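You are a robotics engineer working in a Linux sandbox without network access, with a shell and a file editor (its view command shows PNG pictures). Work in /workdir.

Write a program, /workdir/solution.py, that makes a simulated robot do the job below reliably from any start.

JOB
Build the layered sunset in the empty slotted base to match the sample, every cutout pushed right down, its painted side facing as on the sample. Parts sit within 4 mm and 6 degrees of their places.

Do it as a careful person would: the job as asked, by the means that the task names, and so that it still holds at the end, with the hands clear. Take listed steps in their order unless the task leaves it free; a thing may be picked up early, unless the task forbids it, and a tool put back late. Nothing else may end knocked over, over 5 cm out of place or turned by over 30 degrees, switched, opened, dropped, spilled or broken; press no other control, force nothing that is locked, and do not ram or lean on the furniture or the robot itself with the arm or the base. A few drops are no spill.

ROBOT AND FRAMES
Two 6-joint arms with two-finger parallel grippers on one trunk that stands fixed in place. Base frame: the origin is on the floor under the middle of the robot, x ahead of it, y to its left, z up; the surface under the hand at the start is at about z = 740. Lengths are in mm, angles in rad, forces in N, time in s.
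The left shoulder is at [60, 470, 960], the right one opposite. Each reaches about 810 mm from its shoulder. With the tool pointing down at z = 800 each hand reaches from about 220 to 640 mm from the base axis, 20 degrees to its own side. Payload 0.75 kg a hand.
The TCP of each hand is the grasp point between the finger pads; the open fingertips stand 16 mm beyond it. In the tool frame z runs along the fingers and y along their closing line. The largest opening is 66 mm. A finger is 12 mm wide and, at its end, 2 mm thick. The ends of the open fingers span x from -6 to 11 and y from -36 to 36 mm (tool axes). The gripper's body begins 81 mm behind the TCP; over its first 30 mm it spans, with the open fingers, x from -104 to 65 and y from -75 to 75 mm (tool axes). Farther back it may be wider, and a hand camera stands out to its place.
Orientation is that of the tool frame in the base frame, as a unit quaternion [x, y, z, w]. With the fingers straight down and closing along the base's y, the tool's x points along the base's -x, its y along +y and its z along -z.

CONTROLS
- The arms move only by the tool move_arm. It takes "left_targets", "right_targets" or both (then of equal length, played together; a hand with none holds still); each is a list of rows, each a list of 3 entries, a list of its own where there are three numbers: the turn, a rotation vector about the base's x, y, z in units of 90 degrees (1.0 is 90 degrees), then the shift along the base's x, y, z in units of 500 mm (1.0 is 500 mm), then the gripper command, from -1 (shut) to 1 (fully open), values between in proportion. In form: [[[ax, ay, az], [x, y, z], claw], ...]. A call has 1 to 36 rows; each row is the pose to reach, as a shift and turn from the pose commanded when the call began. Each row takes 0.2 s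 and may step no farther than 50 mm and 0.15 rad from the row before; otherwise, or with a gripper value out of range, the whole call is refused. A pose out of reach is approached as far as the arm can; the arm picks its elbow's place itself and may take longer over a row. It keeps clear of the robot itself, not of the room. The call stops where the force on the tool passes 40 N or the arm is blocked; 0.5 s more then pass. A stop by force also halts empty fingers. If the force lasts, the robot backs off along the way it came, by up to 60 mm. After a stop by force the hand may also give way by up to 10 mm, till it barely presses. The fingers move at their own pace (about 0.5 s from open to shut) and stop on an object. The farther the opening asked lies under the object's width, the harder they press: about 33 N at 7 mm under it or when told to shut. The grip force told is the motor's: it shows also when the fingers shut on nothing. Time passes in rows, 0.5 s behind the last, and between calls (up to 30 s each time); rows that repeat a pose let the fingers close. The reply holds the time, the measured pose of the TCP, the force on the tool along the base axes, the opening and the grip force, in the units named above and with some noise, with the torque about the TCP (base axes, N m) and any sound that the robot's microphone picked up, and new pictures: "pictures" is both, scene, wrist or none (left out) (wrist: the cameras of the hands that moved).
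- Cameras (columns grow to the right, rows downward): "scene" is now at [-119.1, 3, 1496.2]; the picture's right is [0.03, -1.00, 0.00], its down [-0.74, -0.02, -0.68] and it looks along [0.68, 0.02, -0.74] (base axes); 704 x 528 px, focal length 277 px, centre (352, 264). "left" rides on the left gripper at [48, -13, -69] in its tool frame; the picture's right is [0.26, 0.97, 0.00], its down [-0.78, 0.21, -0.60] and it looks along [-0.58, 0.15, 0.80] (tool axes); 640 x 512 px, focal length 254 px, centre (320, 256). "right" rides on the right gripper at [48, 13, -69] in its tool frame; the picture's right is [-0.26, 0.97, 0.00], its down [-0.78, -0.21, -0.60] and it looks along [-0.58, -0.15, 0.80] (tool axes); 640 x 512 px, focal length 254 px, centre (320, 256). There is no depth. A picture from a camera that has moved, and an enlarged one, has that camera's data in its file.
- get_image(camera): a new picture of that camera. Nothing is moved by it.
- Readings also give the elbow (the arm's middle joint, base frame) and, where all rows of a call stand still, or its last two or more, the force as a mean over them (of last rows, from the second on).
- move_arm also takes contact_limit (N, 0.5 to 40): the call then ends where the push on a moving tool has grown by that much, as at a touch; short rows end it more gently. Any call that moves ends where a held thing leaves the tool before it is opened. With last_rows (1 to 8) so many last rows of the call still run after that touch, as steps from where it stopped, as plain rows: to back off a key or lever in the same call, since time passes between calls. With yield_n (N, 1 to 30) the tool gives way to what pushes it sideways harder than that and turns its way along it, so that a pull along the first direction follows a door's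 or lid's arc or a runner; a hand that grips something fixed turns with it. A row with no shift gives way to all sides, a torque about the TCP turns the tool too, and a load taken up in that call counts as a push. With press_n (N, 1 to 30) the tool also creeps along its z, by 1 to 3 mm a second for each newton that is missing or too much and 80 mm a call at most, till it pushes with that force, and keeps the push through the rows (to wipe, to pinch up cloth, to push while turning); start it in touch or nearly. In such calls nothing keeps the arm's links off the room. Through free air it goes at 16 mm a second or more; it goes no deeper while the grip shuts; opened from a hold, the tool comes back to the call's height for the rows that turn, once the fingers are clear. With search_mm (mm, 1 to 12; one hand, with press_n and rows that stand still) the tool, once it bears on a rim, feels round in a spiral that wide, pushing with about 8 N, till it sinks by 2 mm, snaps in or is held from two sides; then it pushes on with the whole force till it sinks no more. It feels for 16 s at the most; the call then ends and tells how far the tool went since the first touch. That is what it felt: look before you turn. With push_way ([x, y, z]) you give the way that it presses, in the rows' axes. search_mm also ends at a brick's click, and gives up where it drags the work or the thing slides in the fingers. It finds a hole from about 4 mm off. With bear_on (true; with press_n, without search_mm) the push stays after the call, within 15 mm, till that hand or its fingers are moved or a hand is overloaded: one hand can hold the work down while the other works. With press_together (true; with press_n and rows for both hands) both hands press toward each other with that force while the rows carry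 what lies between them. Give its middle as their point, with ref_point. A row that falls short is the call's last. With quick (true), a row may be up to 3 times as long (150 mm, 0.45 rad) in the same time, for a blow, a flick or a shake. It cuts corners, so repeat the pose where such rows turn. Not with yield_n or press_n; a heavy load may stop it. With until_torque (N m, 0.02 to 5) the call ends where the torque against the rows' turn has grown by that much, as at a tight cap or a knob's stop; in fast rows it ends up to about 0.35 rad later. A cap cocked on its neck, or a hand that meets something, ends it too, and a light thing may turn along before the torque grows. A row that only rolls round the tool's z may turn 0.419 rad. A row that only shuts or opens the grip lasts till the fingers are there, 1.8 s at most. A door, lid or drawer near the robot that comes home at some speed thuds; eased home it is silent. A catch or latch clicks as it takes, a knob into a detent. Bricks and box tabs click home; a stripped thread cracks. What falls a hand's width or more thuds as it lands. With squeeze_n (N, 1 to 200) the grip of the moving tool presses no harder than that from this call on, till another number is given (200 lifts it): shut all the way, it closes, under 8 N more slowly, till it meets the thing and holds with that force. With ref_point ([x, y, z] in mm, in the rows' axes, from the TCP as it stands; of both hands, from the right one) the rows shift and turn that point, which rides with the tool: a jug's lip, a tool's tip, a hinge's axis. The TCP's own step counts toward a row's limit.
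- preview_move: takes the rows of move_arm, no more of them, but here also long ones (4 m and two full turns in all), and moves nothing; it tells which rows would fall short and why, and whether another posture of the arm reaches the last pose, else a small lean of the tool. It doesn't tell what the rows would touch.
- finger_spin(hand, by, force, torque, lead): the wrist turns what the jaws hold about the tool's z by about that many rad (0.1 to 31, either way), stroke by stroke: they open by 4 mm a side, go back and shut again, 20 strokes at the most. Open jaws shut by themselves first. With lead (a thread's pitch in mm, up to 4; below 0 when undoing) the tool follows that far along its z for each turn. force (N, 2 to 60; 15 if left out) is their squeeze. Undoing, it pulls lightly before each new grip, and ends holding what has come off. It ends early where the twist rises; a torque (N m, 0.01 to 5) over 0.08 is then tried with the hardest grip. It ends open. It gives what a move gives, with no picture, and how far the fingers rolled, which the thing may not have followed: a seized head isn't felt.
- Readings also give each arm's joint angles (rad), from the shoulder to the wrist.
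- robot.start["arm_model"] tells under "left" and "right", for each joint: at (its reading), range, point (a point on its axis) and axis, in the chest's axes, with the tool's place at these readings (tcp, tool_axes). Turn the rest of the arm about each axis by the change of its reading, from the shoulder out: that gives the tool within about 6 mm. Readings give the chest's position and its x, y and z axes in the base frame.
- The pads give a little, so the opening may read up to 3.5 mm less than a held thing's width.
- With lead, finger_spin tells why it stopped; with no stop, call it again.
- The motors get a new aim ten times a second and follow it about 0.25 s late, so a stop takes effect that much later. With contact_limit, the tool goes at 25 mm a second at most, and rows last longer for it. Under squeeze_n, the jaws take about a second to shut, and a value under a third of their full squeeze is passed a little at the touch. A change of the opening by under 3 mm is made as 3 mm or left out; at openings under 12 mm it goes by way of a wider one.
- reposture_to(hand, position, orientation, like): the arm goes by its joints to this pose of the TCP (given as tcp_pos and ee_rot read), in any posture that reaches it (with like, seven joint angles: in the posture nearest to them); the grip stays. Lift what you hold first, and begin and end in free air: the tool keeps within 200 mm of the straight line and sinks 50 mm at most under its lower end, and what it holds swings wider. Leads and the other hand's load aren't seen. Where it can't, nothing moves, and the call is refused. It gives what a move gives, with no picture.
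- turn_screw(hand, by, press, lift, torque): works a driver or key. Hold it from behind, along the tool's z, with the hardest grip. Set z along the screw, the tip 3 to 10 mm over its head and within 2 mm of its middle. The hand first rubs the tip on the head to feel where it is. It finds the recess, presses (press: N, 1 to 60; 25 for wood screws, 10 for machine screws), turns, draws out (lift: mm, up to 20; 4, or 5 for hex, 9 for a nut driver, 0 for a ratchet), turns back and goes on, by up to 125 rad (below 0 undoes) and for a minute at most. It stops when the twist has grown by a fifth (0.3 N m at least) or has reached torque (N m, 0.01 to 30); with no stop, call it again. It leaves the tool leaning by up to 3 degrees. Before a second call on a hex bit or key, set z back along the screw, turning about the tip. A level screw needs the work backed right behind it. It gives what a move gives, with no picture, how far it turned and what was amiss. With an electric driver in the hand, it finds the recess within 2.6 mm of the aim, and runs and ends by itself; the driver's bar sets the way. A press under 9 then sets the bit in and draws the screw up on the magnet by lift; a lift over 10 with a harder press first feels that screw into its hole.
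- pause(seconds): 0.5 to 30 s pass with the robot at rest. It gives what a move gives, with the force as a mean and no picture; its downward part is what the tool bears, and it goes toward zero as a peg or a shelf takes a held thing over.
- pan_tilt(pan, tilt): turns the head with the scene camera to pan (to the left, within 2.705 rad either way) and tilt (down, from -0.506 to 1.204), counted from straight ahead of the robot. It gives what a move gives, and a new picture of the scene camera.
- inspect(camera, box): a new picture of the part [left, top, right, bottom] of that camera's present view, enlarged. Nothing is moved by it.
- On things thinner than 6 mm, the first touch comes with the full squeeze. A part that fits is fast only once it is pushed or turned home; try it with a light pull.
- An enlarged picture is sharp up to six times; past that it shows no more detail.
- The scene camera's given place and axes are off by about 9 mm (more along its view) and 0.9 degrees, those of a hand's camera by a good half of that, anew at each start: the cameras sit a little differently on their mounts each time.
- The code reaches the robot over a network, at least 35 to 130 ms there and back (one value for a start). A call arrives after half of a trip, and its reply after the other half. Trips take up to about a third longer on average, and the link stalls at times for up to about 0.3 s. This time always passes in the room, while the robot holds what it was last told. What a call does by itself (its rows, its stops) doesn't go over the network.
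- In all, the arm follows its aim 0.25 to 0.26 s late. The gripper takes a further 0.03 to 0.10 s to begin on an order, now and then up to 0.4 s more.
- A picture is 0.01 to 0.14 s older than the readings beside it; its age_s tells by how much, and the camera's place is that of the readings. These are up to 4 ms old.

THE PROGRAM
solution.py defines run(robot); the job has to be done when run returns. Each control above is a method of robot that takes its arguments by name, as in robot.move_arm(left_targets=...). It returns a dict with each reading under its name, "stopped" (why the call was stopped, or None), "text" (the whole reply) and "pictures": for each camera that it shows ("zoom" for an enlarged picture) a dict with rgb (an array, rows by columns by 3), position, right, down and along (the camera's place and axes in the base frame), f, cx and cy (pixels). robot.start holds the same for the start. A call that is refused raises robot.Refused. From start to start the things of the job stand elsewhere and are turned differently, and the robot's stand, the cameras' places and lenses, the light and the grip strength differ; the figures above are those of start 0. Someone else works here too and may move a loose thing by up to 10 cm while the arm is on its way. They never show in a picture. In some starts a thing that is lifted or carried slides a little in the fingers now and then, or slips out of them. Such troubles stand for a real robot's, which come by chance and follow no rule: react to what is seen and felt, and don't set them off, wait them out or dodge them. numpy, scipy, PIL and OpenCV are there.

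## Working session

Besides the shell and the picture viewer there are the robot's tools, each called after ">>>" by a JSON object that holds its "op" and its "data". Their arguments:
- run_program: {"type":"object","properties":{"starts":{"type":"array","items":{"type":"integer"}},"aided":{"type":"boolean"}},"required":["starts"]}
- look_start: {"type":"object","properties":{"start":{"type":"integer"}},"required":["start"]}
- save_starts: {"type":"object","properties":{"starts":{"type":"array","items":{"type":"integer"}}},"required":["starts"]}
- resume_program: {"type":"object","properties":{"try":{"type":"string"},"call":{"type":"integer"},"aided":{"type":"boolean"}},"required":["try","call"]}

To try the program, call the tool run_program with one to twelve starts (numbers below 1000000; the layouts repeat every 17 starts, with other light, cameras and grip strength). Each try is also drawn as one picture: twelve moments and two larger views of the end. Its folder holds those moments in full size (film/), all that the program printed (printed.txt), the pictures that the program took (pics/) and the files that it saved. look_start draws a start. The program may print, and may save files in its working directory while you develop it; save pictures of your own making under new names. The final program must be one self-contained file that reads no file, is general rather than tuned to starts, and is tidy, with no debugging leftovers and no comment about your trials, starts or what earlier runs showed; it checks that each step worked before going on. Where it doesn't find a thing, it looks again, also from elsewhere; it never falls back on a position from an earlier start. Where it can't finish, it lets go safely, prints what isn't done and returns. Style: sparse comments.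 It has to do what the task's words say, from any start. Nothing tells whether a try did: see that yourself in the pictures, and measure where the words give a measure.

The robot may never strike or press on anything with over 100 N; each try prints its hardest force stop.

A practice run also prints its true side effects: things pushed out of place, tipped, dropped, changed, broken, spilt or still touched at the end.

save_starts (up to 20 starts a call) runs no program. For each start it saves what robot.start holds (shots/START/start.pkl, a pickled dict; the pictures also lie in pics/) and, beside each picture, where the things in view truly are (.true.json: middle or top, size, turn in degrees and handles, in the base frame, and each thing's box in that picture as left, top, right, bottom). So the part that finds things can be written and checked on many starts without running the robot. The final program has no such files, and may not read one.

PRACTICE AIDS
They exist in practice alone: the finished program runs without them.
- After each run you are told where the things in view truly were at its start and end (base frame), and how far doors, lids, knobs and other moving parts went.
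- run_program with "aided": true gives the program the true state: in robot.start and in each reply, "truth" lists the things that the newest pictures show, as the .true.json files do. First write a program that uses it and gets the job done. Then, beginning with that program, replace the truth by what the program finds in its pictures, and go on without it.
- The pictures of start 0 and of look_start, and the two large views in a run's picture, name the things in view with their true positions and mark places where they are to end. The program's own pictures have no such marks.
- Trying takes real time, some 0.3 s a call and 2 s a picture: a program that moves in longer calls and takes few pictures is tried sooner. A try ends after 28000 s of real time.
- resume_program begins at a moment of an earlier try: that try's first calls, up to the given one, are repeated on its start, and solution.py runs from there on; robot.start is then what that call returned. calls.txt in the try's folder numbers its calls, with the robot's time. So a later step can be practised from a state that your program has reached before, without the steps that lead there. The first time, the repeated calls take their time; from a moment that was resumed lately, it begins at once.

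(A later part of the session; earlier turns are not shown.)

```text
truly, at the start (base frame, mm): slotted base middle [455.0, 82.0, 752.0], turned -5.0 degrees; sky panel middle [587.0, 320.0, 828.0], turned -95.0 degrees; lighthouse cutout middle [540.0, 419.0, 793.0], turned -95.0 degrees; cloud cutout middle [533.0, 335.0, 804.0], turned -95.0 degrees; tall pine cutout middle [524.0, 240.0, 791.0], turned -95.0 degrees; hill cutout middle [482.0, 384.0, 773.0], turned -95.0 degrees; short pine cutout middle [470.0, 250.0, 779.0], turned -95.0 degrees; mountain cutout middle [459.0, -192.0, 788.0], turned -94.0 degrees; sun cutout middle [410.0, -98.0, 804.0], turned -94.0 degrees; sailboat cutout middle [404.0, -188.0, 788.0], turned -94.0 degrees; cloud cutout middle [398.0, -278.0, 804.0], turned -94.0 degrees; wave cutout middle [349.0, -185.0, 763.0], turned -94.0 degrees; drying block middle [532.0, 325.0, 750.0], turned -95.0 degrees; drying block middle [404.0, -188.0, 750.0], turned -94.0 degrees
truly, at the end (base frame, mm): slotted base middle [455.0, 82.0, 752.0], turned -5.0 degrees; sky panel middle [587.0, 320.0, 828.0], turned -95.0 degrees; lighthouse cutout middle [540.0, 419.0, 793.0], turned -95.0 degrees; cloud cutout middle [533.0, 335.0, 804.0], turned -95.0 degrees; tall pine cutout middle [524.0, 240.0, 791.0], turned -95.0 degrees; hill cutout middle [482.0, 384.0, 773.0], turned -95.0 degrees; short pine cutout middle [470.0, 250.0, 779.0], turned -95.0 degrees; mountain cutout middle [459.0, -192.0, 788.0], turned -94.0 degrees; sun cutout middle [410.0, -98.0, 804.0], turned -94.0 degrees; sailboat cutout middle [404.0, -188.0, 788.0], turned -94.0 degrees; cloud cutout middle [398.0, -278.0, 804.0], turned -94.0 degrees; wave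 cutout middle [349.0, -185.0, 763.0], turned -94.0 degrees
[{'name': 'slotted base', 'centre': [455.0, 82.0, 752.0], 'size': [260.0, 146.0, 24.0], 'yaw': -5.0, 'tilt': 0, 'foot_top_z': [740.0, 764.0]}, {'name': 'sky panel', 'centre': [587.0, 320.0, 828.0], 'size': [240.0, 6.0, 164.0], 'yaw': -95.0, 'tilt': 0, 'foot_top_z': [746.0, 910.0]}, {'name': 'lighthouse cutout', 'centre': [540.0, 419.0, 793.0], 'size': [44.0, 6.0, 95.0], 'yaw': -95.0, 'tilt': 0, 'foot_top_z': [746.0, 841.0]}, {'name': 'cloud cutout', 'centre': [533.0, 335.0, 804.0], 'size': [52.0, 6.0, 116.0], 'yaw': -95.0, 'tilt': 0, 'foot_top_z': [746.0, 862.0]}, {'name': 'tall pine cutout', 'centre': [524.0, 240.0, 791.0], 'size': [44.0, 6.0, 90.0], 'yaw': -95.0, 'tilt': 0, 'foot_top_z': [746.0, 836.0]}, {'name': 'hill cutout', 'centre': [482.0, 384.0, 773.0], 'size': [108.0, 6.0, 54.0], 'yaw': -95.0, 'tilt': 0, 'foot_top_z': [746.0, 800.0]}, {'name': 'short pine cutout', 'centre': [470.0, 250.0, 779.0], 'size': [34.0, 6.0, 66.0], 'yaw': -95.0, 'tilt': 0, 'foot_top_z': [746.0, 812.0]}, {'name': 'mountain cutout', 'centre': [459.0, -192.0, 788.0], 'size': [236.0, 6.0, 84.0], 'yaw': -94.0, 'tilt': 0, 'foot_top_z': [746.0, 830.0]}, {'name': 'sun cutout', 'centre': [410.0, -98.0, 804.0], 'size': [54.0, 6.0, 117.0], 'yaw': -94.0, 'tilt': 0, 'foot_top_z': [746.0, 863.0]}, {'name': 'sailboat cutout', 'centre': [404.0, -188.0, 788.0], 'size': [50.0, 6.0, 84.0], 'yaw': -94.0, 'tilt': 0, 'foot_top_z': [746.0, 830.0]}, {'name': 'cloud cutout', 'centre': [398.0, -278.0, 804.0], 'size': [52.0, 6.0, 116.0], 'yaw': -94.0, 'tilt': 0, 'foot_top_z': [746.0, 862.0]}, {'name': 'wave cutout', 'centre': [349.0, -185.0, 763.0], 'size': [136.0, 6.0, 35.0], 'yaw': -94.0, 'tilt': 0, 'foot_top_z': [746.0, 781.0]}]

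start 7: the program ran to its end; ended at 5 s after 6 calls; force stops 0; side effects: none; picture: runs/004_start7/film.png
truly, at the start (base frame, mm): slotted base middle [398.0, 38.0, 752.0], turned -126.0 degrees; sky panel middle [380.0, 405.0, 828.0], turned -78.0 degrees; lighthouse cutout middle [306.0, 486.0, 793.0], turned -78.0 degrees; cloud cutout middle [324.0, 403.0, 804.0], turned -78.0 degrees; tall pine cutout middle [345.0, 310.0, 791.0], turned -78.0 degrees; hill cutout middle [261.0, 436.0, 773.0], turned -78.0 degrees; short pine cutout middle [290.0, 304.0, 779.0], turned -78.0 degrees; mountain cutout middle [399.0, -259.0, 788.0], turned -64.0 degrees; sun cutout middle [310.0, -202.0, 804.0], turned -64.0 degrees; sailboat cutout middle [350.0, -283.0, 788.0], turned -64.0 degrees; cloud cutout middle [389.0, -364.0, 804.0], turned -64.0 degrees; wave cutout middle [300.0, -307.0, 763.0], turned -64.0 degrees; drying block middle [327.0, 394.0, 750.0], turned -78.0 degrees; drying block middle [350.0, -283.0, 750.0], turned -64.0 degrees; glued sunset sample middle [687.0, 39.0, 862.0], turned -83.0 degrees
truly, at the end (base frame, mm): slotted base middle [398.0, 38.0, 752.0], turned -126.0 degrees; sky panel middle [380.0, 405.0, 828.0], turned -78.0 degrees; lighthouse cutout middle [306.0, 486.0, 793.0], turned -78.0 degrees; cloud cutout middle [324.0, 403.0, 804.0], turned -78.0 degrees; tall pine cutout middle [345.0, 310.0, 791.0], turned -78.0 degrees; hill cutout middle [261.0, 436.0, 773.0], turned -78.0 degrees; short pine cutout middle [290.0, 304.0, 779.0], turned -78.0 degrees; mountain cutout middle [399.0, -259.0, 788.0], turned -64.0 degrees; sun cutout middle [310.0, -202.0, 804.0], turned -64.0 degrees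; sailboat cutout middle [350.0, -283.0, 788.0], turned -64.0 degrees; cloud cutout middle [389.0, -364.0, 804.0], turned -64.0 degrees; wave cutout middle [300.0, -307.0, 763.0], turned -64.0 degrees; drying block middle [327.0, 394.0, 750.0], turned -78.0 degrees; drying block middle [350.0, -283.0, 750.0], turned -64.0 degrees
[{'name': 'slotted base', 'centre': [398.0, 38.0, 752.0], 'size': [260.0, 146.0, 24.0], 'yaw': -126.0, 'tilt': 0, 'foot_top_z': [740.0, 764.0]}, {'name': 'sky panel', 'centre': [380.0, 405.0, 828.0], 'size': [240.0, 6.0, 164.0], 'yaw': -78.0, 'tilt': 0, 'foot_top_z': [746.0, 910.0]}, {'name': 'lighthouse cutout', 'centre': [306.0, 486.0, 793.0], 'size': [44.0, 6.0, 95.0], 'yaw': -78.0, 'tilt': 0, 'foot_top_z': [746.0, 841.0]}, {'name': 'cloud cutout', 'centre': [324.0, 403.0, 804.0], 'size': [52.0, 6.0, 116.0], 'yaw': -78.0, 'tilt': 0, 'foot_top_z': [746.0, 862.0]}, {'name': 'tall pine cutout', 'centre': [345.0, 310.0, 791.0], 'size': [44.0, 6.0, 90.0], 'yaw': -78.0, 'tilt': 0, 'foot_top_z': [746.0, 836.0]}, {'name': 'hill cutout', 'centre': [261.0, 436.0, 773.0], 'size': [108.0, 6.0, 54.0], 'yaw': -78.0, 'tilt': 0, 'foot_top_z': [746.0, 800.0]}, {'name': 'short pine cutout', 'centre': [290.0, 304.0, 779.0], 'size': [34.0, 6.0, 66.0], 'yaw': -78.0, 'tilt': 0, 'foot_top_z': [746.0, 812.0]}, {'name': 'mountain cutout', 'centre': [399.0, -259.0, 788.0], 'size': [236.0, 6.0, 84.0], 'yaw': -64.0, 'tilt': 0, 'foot_top_z': [746.0, 830.0]}, {'name': 'sun cutout', 'centre': [310.0, -202.0, 804.0], 'size': [54.0, 6.0, 117.0], 'yaw': -64.0, 'tilt': 0, 'foot_top_z': [746.0, 863.0]}, {'name': 'sailboat cutout', 'centre': [350.0, -283.0, 788.0], 'size': [50.0, 6.0, 84.0], 'yaw': -64.0, 'tilt': 0, 'foot_top_z': [746.0, 830.0]}, {'name': 'cloud cutout', 'centre':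 [389.0, -364.0, 804.0], 'size': [52.0, 6.0, 116.0], 'yaw': -64.0, 'tilt': 0, 'foot_top_z': [746.0, 862.0]}, {'name': 'wave cutout', 'centre': [300.0, -307.0, 763.0], 'size': [136.0, 6.0, 35.0], 'yaw': -64.0, 'tilt': 0, 'foot_top_z': [746.0, 781.0]}, {'name': 'drying block', 'centre': [327.0, 394.0, 750.0], 'size': [260.0, 150.0, 20.0], 'yaw': -78.0, 'tilt': 0, 'foot_top_z': [740.0, 760.0]}, {'name': 'drying block', 'centre': [350.0, -283.0, 750.0], 'size': [260.0, 150.0, 20.0], 'yaw': -64.0, 'tilt': 0, 'foot_top_z': [740.0, 760.0]}]

start 8: the program ran to its end; ended at 5 s after 5 calls; force stops 0; side effects: none; picture: runs/004_start8/film.png
truly, at the start (base frame, mm): slotted base middle [529.0, -12.0, 752.0], turned 92.0 degrees; sky panel middle [561.0, 302.0, 828.0], turned -87.0 degrees; lighthouse cutout middle [502.0, 394.0, 793.0], turned -87.0 degrees; cloud cutout middle [506.0, 309.0, 804.0], turned -87.0 degrees; tall pine cutout middle [510.0, 214.0, 791.0], turned -87.0 degrees; hill cutout middle [449.0, 352.0, 773.0], turned -87.0 degrees; short pine cutout middle [455.0, 217.0, 779.0], turned -87.0 degrees; mountain cutout middle [467.0, -337.0, 788.0], turned -73.0 degrees; sun cutout middle [387.0, -267.0, 804.0], turned -73.0 degrees; sailboat cutout middle [414.0, -353.0, 788.0], turned -73.0 degrees; cloud cutout middle [441.0, -439.0, 804.0], turned -73.0 degrees; wave cutout middle [362.0, -370.0, 763.0], turned -73.0 degrees; drying block middle [506.0, 299.0, 750.0], turned -87.0 degrees; glued sunset sample middle [713.0, 64.0, 862.0], turned -92.0 degrees; drying block middle [414.0, -353.0, 750.0], turned -73.0 degrees
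truly, at the end (base frame, mm): slotted base middle [529.0, -12.0, 752.0], turned 92.0 degrees; sky panel middle [561.0, 302.0, 828.0], turned -87.0 degrees; lighthouse cutout middle [502.0, 394.0, 793.0], turned -87.0 degrees; cloud cutout middle [506.0, 309.0, 804.0], turned -87.0 degrees; tall pine cutout middle [510.0, 214.0, 791.0], turned -87.0 degrees; hill cutout middle [449.0, 352.0, 773.0], turned -87.0 degrees; short pine cutout middle [455.0, 217.0, 779.0], turned -87.0 degrees; mountain cutout middle [467.0, -337.0, 788.0], turned -73.0 degrees; sun cutout middle [387.0, -267.0, 804.0], turned -73.0 degrees; sailboat cutout middle [414.0, -353.0, 788.0], turned -73.0 degrees; cloud cutout middle [441.0, -439.0, 804.0], turned -73.0 degrees; wave cutout middle [362.0, -370.0, 763.0], turned -73.0 degrees; drying block middle [414.0, -353.0, 750.0], turned -73.0 degrees
[{'name': 'slotted base', 'centre': [529.0, -12.0, 752.0], 'size': [260.0, 146.0, 24.0], 'yaw': 92.0, 'tilt': 0, 'foot_top_z': [740.0, 764.0]}, {'name': 'sky panel', 'centre': [561.0, 302.0, 828.0], 'size': [240.0, 6.0, 164.0], 'yaw': -87.0, 'tilt': 0, 'foot_top_z': [746.0, 910.0]}, {'name': 'lighthouse cutout', 'centre': [502.0, 394.0, 793.0], 'size': [44.0, 6.0, 95.0], 'yaw': -87.0, 'tilt': 0, 'foot_top_z': [746.0, 841.0]}, {'name': 'cloud cutout', 'centre': [506.0, 309.0, 804.0], 'size': [52.0, 6.0, 116.0], 'yaw': -87.0, 'tilt': 0, 'foot_top_z': [746.0, 862.0]}, {'name': 'tall pine cutout', 'centre': [510.0, 214.0, 791.0], 'size': [44.0, 6.0, 90.0], 'yaw': -87.0, 'tilt': 0, 'foot_top_z': [746.0, 836.0]}, {'name': 'hill cutout', 'centre': [449.0, 352.0, 773.0], 'size': [108.0, 6.0, 54.0], 'yaw': -87.0, 'tilt': 0, 'foot_top_z': [746.0, 800.0]}, {'name': 'short pine cutout', 'centre': [455.0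, 217.0, 779.0], 'size': [34.0, 6.0, 66.0], 'yaw': -87.0, 'tilt': 0, 'foot_top_z': [746.0, 812.0]}, {'name': 'mountain cutout', 'centre': [467.0, -337.0, 788.0], 'size': [236.0, 6.0, 84.0], 'yaw': -73.0, 'tilt': 0, 'foot_top_z': [746.0, 830.0]}, {'name': 'sun cutout', 'centre': [387.0, -267.0, 804.0], 'size': [54.0, 6.0, 117.0], 'yaw': -73.0, 'tilt': 0, 'foot_top_z': [746.0, 863.0]}, {'name': 'sailboat cutout', 'centre': [414.0, -353.0, 788.0], 'size': [50.0, 6.0, 84.0], 'yaw': -73.0, 'tilt': 0, 'foot_top_z': [746.0, 830.0]}, {'name': 'cloud cutout', 'centre': [441.0, -439.0, 804.0], 'size': [52.0, 6.0, 116.0], 'yaw': -73.0, 'tilt': 0, 'foot_top_z': [746.0, 862.0]}, {'name': 'wave cutout', 'centre': [362.0, -370.0, 763.0], 'size': [136.0, 6.0, 35.0], 'yaw': -73.0, 'tilt': 0, 'foot_top_z': [746.0, 781.0]}, {'name': 'drying block', 'centre': [414.0, -353.0, 750.0], 'size': [260.0, 150.0, 20.0], 'yaw': -73.0, 'tilt': 0, 'foot_top_z': [740.0, 760.0]}]

start 9: the program ran to its end; ended at 5 s after 6 calls; force stops 0; side effects: none; picture: runs/004_start9/film.png
truly, at the start (base frame, mm): slotted base middle [448.0, -5.0, 752.0], turned 36.0 degrees; sky panel middle [366.0, 308.0, 828.0], turned -97.0 degrees; lighthouse cutout middle [323.0, 409.0, 793.0], turned -97.0 degrees; cloud cutout middle [313.0, 325.0, 804.0], turned -97.0 degrees; tall pine cutout middle [301.0, 230.0, 791.0], turned -97.0 degrees; hill cutout middle [263.0, 376.0, 773.0], turned -97.0 degrees; short pine cutout middle [247.0, 242.0, 779.0], turned -97.0 degrees; mountain cutout middle [457.0, -286.0, 788.0], turned -74.0 degrees; sun cutout middle [379.0, -215.0, 804.0], turned -74.0 degrees; sailboat cutout middle [404.0, -301.0, 788.0], turned -74.0 degrees; cloud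 cutout middle [430.0, -388.0, 804.0], turned -74.0 degrees; wave cutout middle [351.0, -317.0, 763.0], turned -74.0 degrees; drying block middle [311.0, 315.0, 750.0], turned -97.0 degrees; drying block middle [404.0, -301.0, 750.0], turned -74.0 degrees
truly, at the end (base frame, mm): slotted base middle [448.0, -5.0, 752.0], turned 36.0 degrees; sky panel middle [366.0, 308.0, 828.0], turned -97.0 degrees; lighthouse cutout middle [323.0, 409.0, 793.0], turned -97.0 degrees; cloud cutout middle [313.0, 325.0, 804.0], turned -97.0 degrees; tall pine cutout middle [301.0, 230.0, 791.0], turned -97.0 degrees; hill cutout middle [263.0, 376.0, 773.0], turned -97.0 degrees; short pine cutout middle [247.0, 242.0, 779.0], turned -97.0 degrees; mountain cutout middle [457.0, -286.0, 788.0], turned -74.0 degrees; sun cutout middle [379.0, -215.0, 804.0], turned -74.0 degrees; sailboat cutout middle [404.0, -301.0, 788.0], turned -74.0 degrees; cloud cutout middle [430.0, -388.0, 804.0], turned -74.0 degrees; wave cutout middle [351.0, -317.0, 763.0], turned -74.0 degrees; drying block middle [311.0, 315.0, 750.0], turned -97.0 degrees; drying block middle [404.0, -301.0, 750.0], turned -74.0 degrees
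[{'name': 'slotted base', 'centre': [448.0, -5.0, 752.0], 'size': [260.0, 146.0, 24.0], 'yaw': 36.0, 'tilt': 0, 'foot_top_z': [740.0, 764.0]}, {'name': 'sky panel', 'centre': [366.0, 308.0, 828.0], 'size': [240.0, 6.0, 164.0], 'yaw': -97.0, 'tilt': 0, 'foot_top_z': [746.0, 910.0]}, {'name': 'lighthouse cutout', 'centre': [323.0, 409.0, 793.0], 'size': [44.0, 6.0, 95.0], 'yaw': -97.0, 'tilt': 0, 'foot_top_z': [746.0, 841.0]}, {'name': 'cloud cutout', 'centre': [313.0, 325.0, 804.0], 'size': [52.0, 6.0, 116.0], 'yaw': -97.0, 'tilt': 0, 'foot_top_z': [746.0, 862.0]}, {'name': 'tall pine cutout', 'centre': [301.0, 230.0, 791.0], 'size': [44.0, 6.0, 90.0], 'yaw': -97.0, 'tilt': 0, 'foot_top_z': [746.0, 836.0]}, {'name': 'hill cutout', 'centre': [263.0, 376.0, 773.0], 'size': [108.0, 6.0, 54.0], 'yaw': -97.0, 'tilt': 0, 'foot_top_z': [746.0, 800.0]}, {'name': 'short pine cutout', 'centre': [247.0, 242.0, 779.0], 'size': [34.0, 6.0, 66.0], 'yaw': -97.0, 'tilt': 0, 'foot_top_z': [746.0, 812.0]}, {'name': 'mountain cutout', 'centre': [457.0, -286.0, 788.0], 'size': [236.0, 6.0, 84.0], 'yaw': -74.0, 'tilt': 0, 'foot_top_z': [746.0, 830.0]}, {'name': 'sun cutout', 'centre': [379.0, -215.0, 804.0], 'size': [54.0, 6.0, 117.0], 'yaw': -74.0, 'tilt': 0, 'foot_top_z': [746.0, 863.0]}, {'name': 'sailboat cutout', 'centre': [404.0, -301.0, 788.0], 'size': [50.0, 6.0, 84.0], 'yaw': -74.0, 'tilt': 0, 'foot_top_z': [746.0, 830.0]}, {'name': 'cloud cutout', 'centre': [430.0, -388.0, 804.0], 'size': [52.0, 6.0, 116.0], 'yaw': -74.0, 'tilt': 0, 'foot_top_z': [746.0, 862.0]}, {'name': 'wave cutout', 'centre': [351.0, -317.0, 763.0], 'size': [136.0, 6.0, 35.0], 'yaw': -74.0, 'tilt': 0, 'foot_top_z': [746.0, 781.0]}, {'name': 'drying block', 'centre': [311.0, 315.0, 750.0], 'size': [260.0, 150.0,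 20.0], 'yaw': -97.0, 'tilt': 0, 'foot_top_z': [740.0, 760.0]}, {'name': 'drying block', 'centre': [404.0, -301.0, 750.0], 'size': [260.0, 150.0, 20.0], 'yaw': -74.0, 'tilt': 0, 'foot_top_z': [740.0, 760.0]}]

start 10: the program ran to its end; ended at 5 s after 6 calls; force stops 0; side effects: none; picture: runs/004_start10/film.png
truly, at the start (base frame, mm): slotted base middle [427.0, -1.0, 752.0], turned -37.0 degrees; sky panel middle [341.0, 320.0, 828.0], turned -95.0 degrees; lighthouse cutout middle [294.0, 419.0, 793.0], turned -95.0 degrees; cloud cutout middle [287.0, 335.0, 804.0], turned -95.0 degrees; tall pine cutout middle [279.0, 240.0, 791.0], turned -95.0 degrees; hill cutout middle [236.0, 384.0, 773.0], turned -95.0 degrees; short pine cutout middle [225.0, 250.0, 779.0], turned -95.0 degrees; mountain cutout middle [437.0, -347.0, 788.0], turned -110.0 degrees; sun cutout middle [416.0, -244.0, 804.0], turned -110.0 degrees; sailboat cutout middle [385.0, -328.0, 788.0], turned -110.0 degrees; cloud cutout middle [355.0, -413.0, 804.0], turned -110.0 degrees; wave cutout middle [334.0, -310.0, 763.0], turned -110.0 degrees; drying block middle [286.0, 325.0, 750.0], turned -95.0 degrees; drying block middle [385.0, -328.0, 750.0], turned -110.0 degrees
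truly, at the end (base frame, mm): slotted base middle [427.0, -1.0, 752.0], turned -37.0 degrees; sky panel middle [341.0, 320.0, 828.0], turned -95.0 degrees; lighthouse cutout middle [294.0, 419.0, 793.0], turned -95.0 degrees; cloud cutout middle [287.0, 335.0, 804.0], turned -95.0 degrees; tall pine cutout middle [279.0, 240.0, 791.0], turned -95.0 degrees; hill cutout middle [236.0, 384.0, 773.0], turned -95.0 degrees; short pine cutout middle [225.0, 250.0, 779.0], turned -95.0 degrees; mountain cutout middle [437.0, -347.0, 788.0], turned -110.0 degrees; sun cutout middle [416.0, -244.0, 804.0], turned -110.0 degrees; sailboat cutout middle [385.0, -328.0, 788.0], turned -110.0 degrees; cloud cutout middle [355.0, -413.0, 804.0], turned -110.0 degrees; wave cutout middle [334.0, -310.0, 763.0], turned -110.0 degrees; drying block middle [286.0, 325.0, 750.0], turned -95.0 degrees; drying block middle [385.0, -328.0, 750.0], turned -110.0 degrees
[{'name': 'slotted base', 'centre': [427.0, -1.0, 752.0], 'size': [260.0, 146.0, 24.0], 'yaw': -37.0, 'tilt': 0, 'foot_top_z': [740.0, 764.0]}, {'name': 'sky panel', 'centre': [341.0, 320.0, 828.0], 'size': [240.0, 6.0, 164.0], 'yaw': -95.0, 'tilt': 0, 'foot_top_z': [746.0, 910.0]}, {'name': 'lighthouse cutout', 'centre': [294.0, 419.0, 793.0], 'size': [44.0, 6.0, 95.0], 'yaw': -95.0, 'tilt': 0, 'foot_top_z': [746.0, 841.0]}, {'name': 'cloud cutout', 'centre': [287.0, 335.0, 804.0], 'size': [52.0, 6.0, 116.0], 'yaw': -95.0, 'tilt': 0, 'foot_top_z': [746.0, 862.0]}, {'name': 'tall pine cutout', 'centre': [279.0, 240.0, 791.0], 'size': [44.0, 6.0, 90.0], 'yaw': -95.0, 'tilt': 0, 'foot_top_z': [746.0, 836.0]}, {'name': 'hill cutout', 'centre': [236.0, 384.0, 773.0], 'size': [108.0, 6.0, 54.0], 'yaw': -95.0, 'tilt': 0, 'foot_top_z':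 [746.0, 800.0]}, {'name': 'short pine cutout', 'centre': [225.0, 250.0, 779.0], 'size': [34.0, 6.0, 66.0], 'yaw': -95.0, 'tilt': 0, 'foot_top_z': [746.0, 812.0]}, {'name': 'mountain cutout', 'centre': [437.0, -347.0, 788.0], 'size': [236.0, 6.0, 84.0], 'yaw': -110.0, 'tilt': 0, 'foot_top_z': [746.0, 830.0]}, {'name': 'sun cutout', 'centre': [416.0, -244.0, 804.0], 'size': [54.0, 6.0, 117.0], 'yaw': -110.0, 'tilt': 0, 'foot_top_z': [746.0, 863.0]}, {'name': 'sailboat cutout', 'centre': [385.0, -328.0, 788.0], 'size': [50.0, 6.0, 84.0], 'yaw': -110.0, 'tilt': 0, 'foot_top_z': [746.0, 830.0]}, {'name': 'cloud cutout', 'centre': [355.0, -413.0, 804.0], 'size': [52.0, 6.0, 116.0], 'yaw': -110.0, 'tilt': 0, 'foot_top_z': [746.0, 862.0]}, {'name': 'wave cutout', 'centre': [334.0, -310.0, 763.0], 'size': [136.0, 6.0, 35.0], 'yaw': -110.0, 'tilt': 0, 'foot_top_z': [746.0, 781.0]}, {'name': 'drying block', 'centre': [286.0, 325.0, 750.0], 'size': [260.0, 150.0, 20.0], 'yaw': -95.0, 'tilt': 0, 'foot_top_z': [740.0, 760.0]}, {'name': 'drying block', 'centre': [385.0, -328.0, 750.0], 'size': [260.0, 150.0, 20.0], 'yaw': -110.0, 'tilt': 0, 'foot_top_z': [740.0, 760.0]}]

start 11: the program ran to its end; ended at 5 s after 5 calls; force stops 0; side effects: none; picture: runs/004_start11/film.png
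truly, at the start (base frame, mm): slotted base middle [369.0, 66.0, 752.0], turned 90.0 degrees; sky panel middle [421.0, 416.0, 828.0], turned -84.0 degrees; lighthouse cutout middle [356.0, 505.0, 793.0], turned -84.0 degrees; cloud cutout middle [365.0, 421.0, 804.0], turned -84.0 degrees; tall pine cutout middle [375.0, 326.0, 791.0], turned -84.0 degrees; hill cutout middle [306.0, 460.0, 773.0], turned -84.0 degrees; short pine cutout middle [319.0, 325.0, 779.0], turned -84.0 degrees; mountain cutout middle [537.0, -248.0, 788.0], turned -109.0 degrees; sun cutout middle [515.0, -145.0, 804.0], turned -109.0 degrees; sailboat cutout middle [485.0, -230.0, 788.0], turned -109.0 degrees; cloud cutout middle [456.0, -315.0, 804.0], turned -109.0 degrees; wave cutout middle [434.0, -211.0, 763.0], turned -109.0 degrees; drying block middle [366.0, 411.0, 750.0], turned -84.0 degrees; drying block middle [485.0, -230.0, 750.0], turned -109.0 degrees; glued sunset sample middle [593.0, 166.0, 862.0], turned -70.0 degrees
truly, at the end (base frame, mm): slotted base middle [369.0, 66.0, 752.0], turned 90.0 degrees; sky panel middle [421.0, 416.0, 828.0], turned -84.0 degrees; lighthouse cutout middle [356.0, 505.0, 793.0], turned -84.0 degrees; cloud cutout middle [365.0, 421.0, 804.0], turned -84.0 degrees; tall pine cutout middle [375.0, 326.0, 791.0], turned -84.0 degrees; hill cutout middle [306.0, 460.0, 773.0], turned -84.0 degrees; short pine cutout middle [319.0, 325.0, 779.0], turned -84.0 degrees; mountain cutout middle [537.0, -248.0, 788.0], turned -109.0 degrees; sun cutout middle [515.0, -145.0, 804.0], turned -109.0 degrees; sailboat cutout middle [485.0, -230.0, 788.0], turned -109.0 degrees; cloud cutout middle [456.0, -315.0, 804.0], turned -109.0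 degrees; wave cutout middle [434.0, -211.0, 763.0], turned -109.0 degrees; drying block middle [366.0, 411.0, 750.0], turned -84.0 degrees
[{'name': 'slotted base', 'centre': [369.0, 66.0, 752.0], 'size': [260.0, 146.0, 24.0], 'yaw': 90.0, 'tilt': 0, 'foot_top_z': [740.0, 764.0]}, {'name': 'sky panel', 'centre': [421.0, 416.0, 828.0], 'size': [240.0, 6.0, 164.0], 'yaw': -84.0, 'tilt': 0, 'foot_top_z': [746.0, 910.0]}, {'name': 'lighthouse cutout', 'centre': [356.0, 505.0, 793.0], 'size': [44.0, 6.0, 95.0], 'yaw': -84.0, 'tilt': 0, 'foot_top_z': [746.0, 841.0]}, {'name': 'cloud cutout', 'centre': [365.0, 421.0, 804.0], 'size': [52.0, 6.0, 116.0], 'yaw': -84.0, 'tilt': 0, 'foot_top_z': [746.0, 862.0]}, {'name': 'tall pine cutout', 'centre': [375.0, 326.0, 791.0], 'size': [44.0, 6.0, 90.0], 'yaw': -84.0, 'tilt': 0, 'foot_top_z': [746.0, 836.0]}, {'name': 'hill cutout', 'centre': [306.0, 460.0, 773.0], 'size': [108.0, 6.0, 54.0], 'yaw': -84.0, 'tilt': 0, 'foot_top_z': [746.0, 800.0]}, {'name': 'short pine cutout', 'centre': [319.0, 325.0, 779.0], 'size': [34.0, 6.0, 66.0], 'yaw': -84.0, 'tilt': 0, 'foot_top_z': [746.0, 812.0]}, {'name': 'mountain cutout', 'centre': [537.0, -248.0, 788.0], 'size': [236.0, 6.0, 84.0], 'yaw': -109.0, 'tilt': 0, 'foot_top_z': [746.0, 830.0]}, {'name': 'sun cutout', 'centre': [515.0, -145.0, 804.0], 'size': [54.0, 6.0, 117.0], 'yaw': -109.0, 'tilt': 0, 'foot_top_z': [746.0, 863.0]}, {'name': 'sailboat cutout', 'centre': [485.0, -230.0, 788.0], 'size': [50.0, 6.0, 84.0], 'yaw': -109.0, 'tilt': 0, 'foot_top_z': [746.0, 830.0]}, {'name': 'cloud cutout', 'centre': [456.0, -315.0, 804.0], 'size': [52.0, 6.0, 116.0], 'yaw': -109.0, 'tilt': 0, 'foot_top_z': [746.0, 862.0]}, {'name': 'wave cutout', 'centre': [434.0, -211.0, 763.0], 'size': [136.0, 6.0,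 35.0], 'yaw': -109.0, 'tilt': 0, 'foot_top_z': [746.0, 781.0]}, {'name': 'drying block', 'centre': [366.0, 411.0, 750.0], 'size': [260.0, 150.0, 20.0], 'yaw': -84.0, 'tilt': 0, 'foot_top_z': [740.0, 760.0]}]
```

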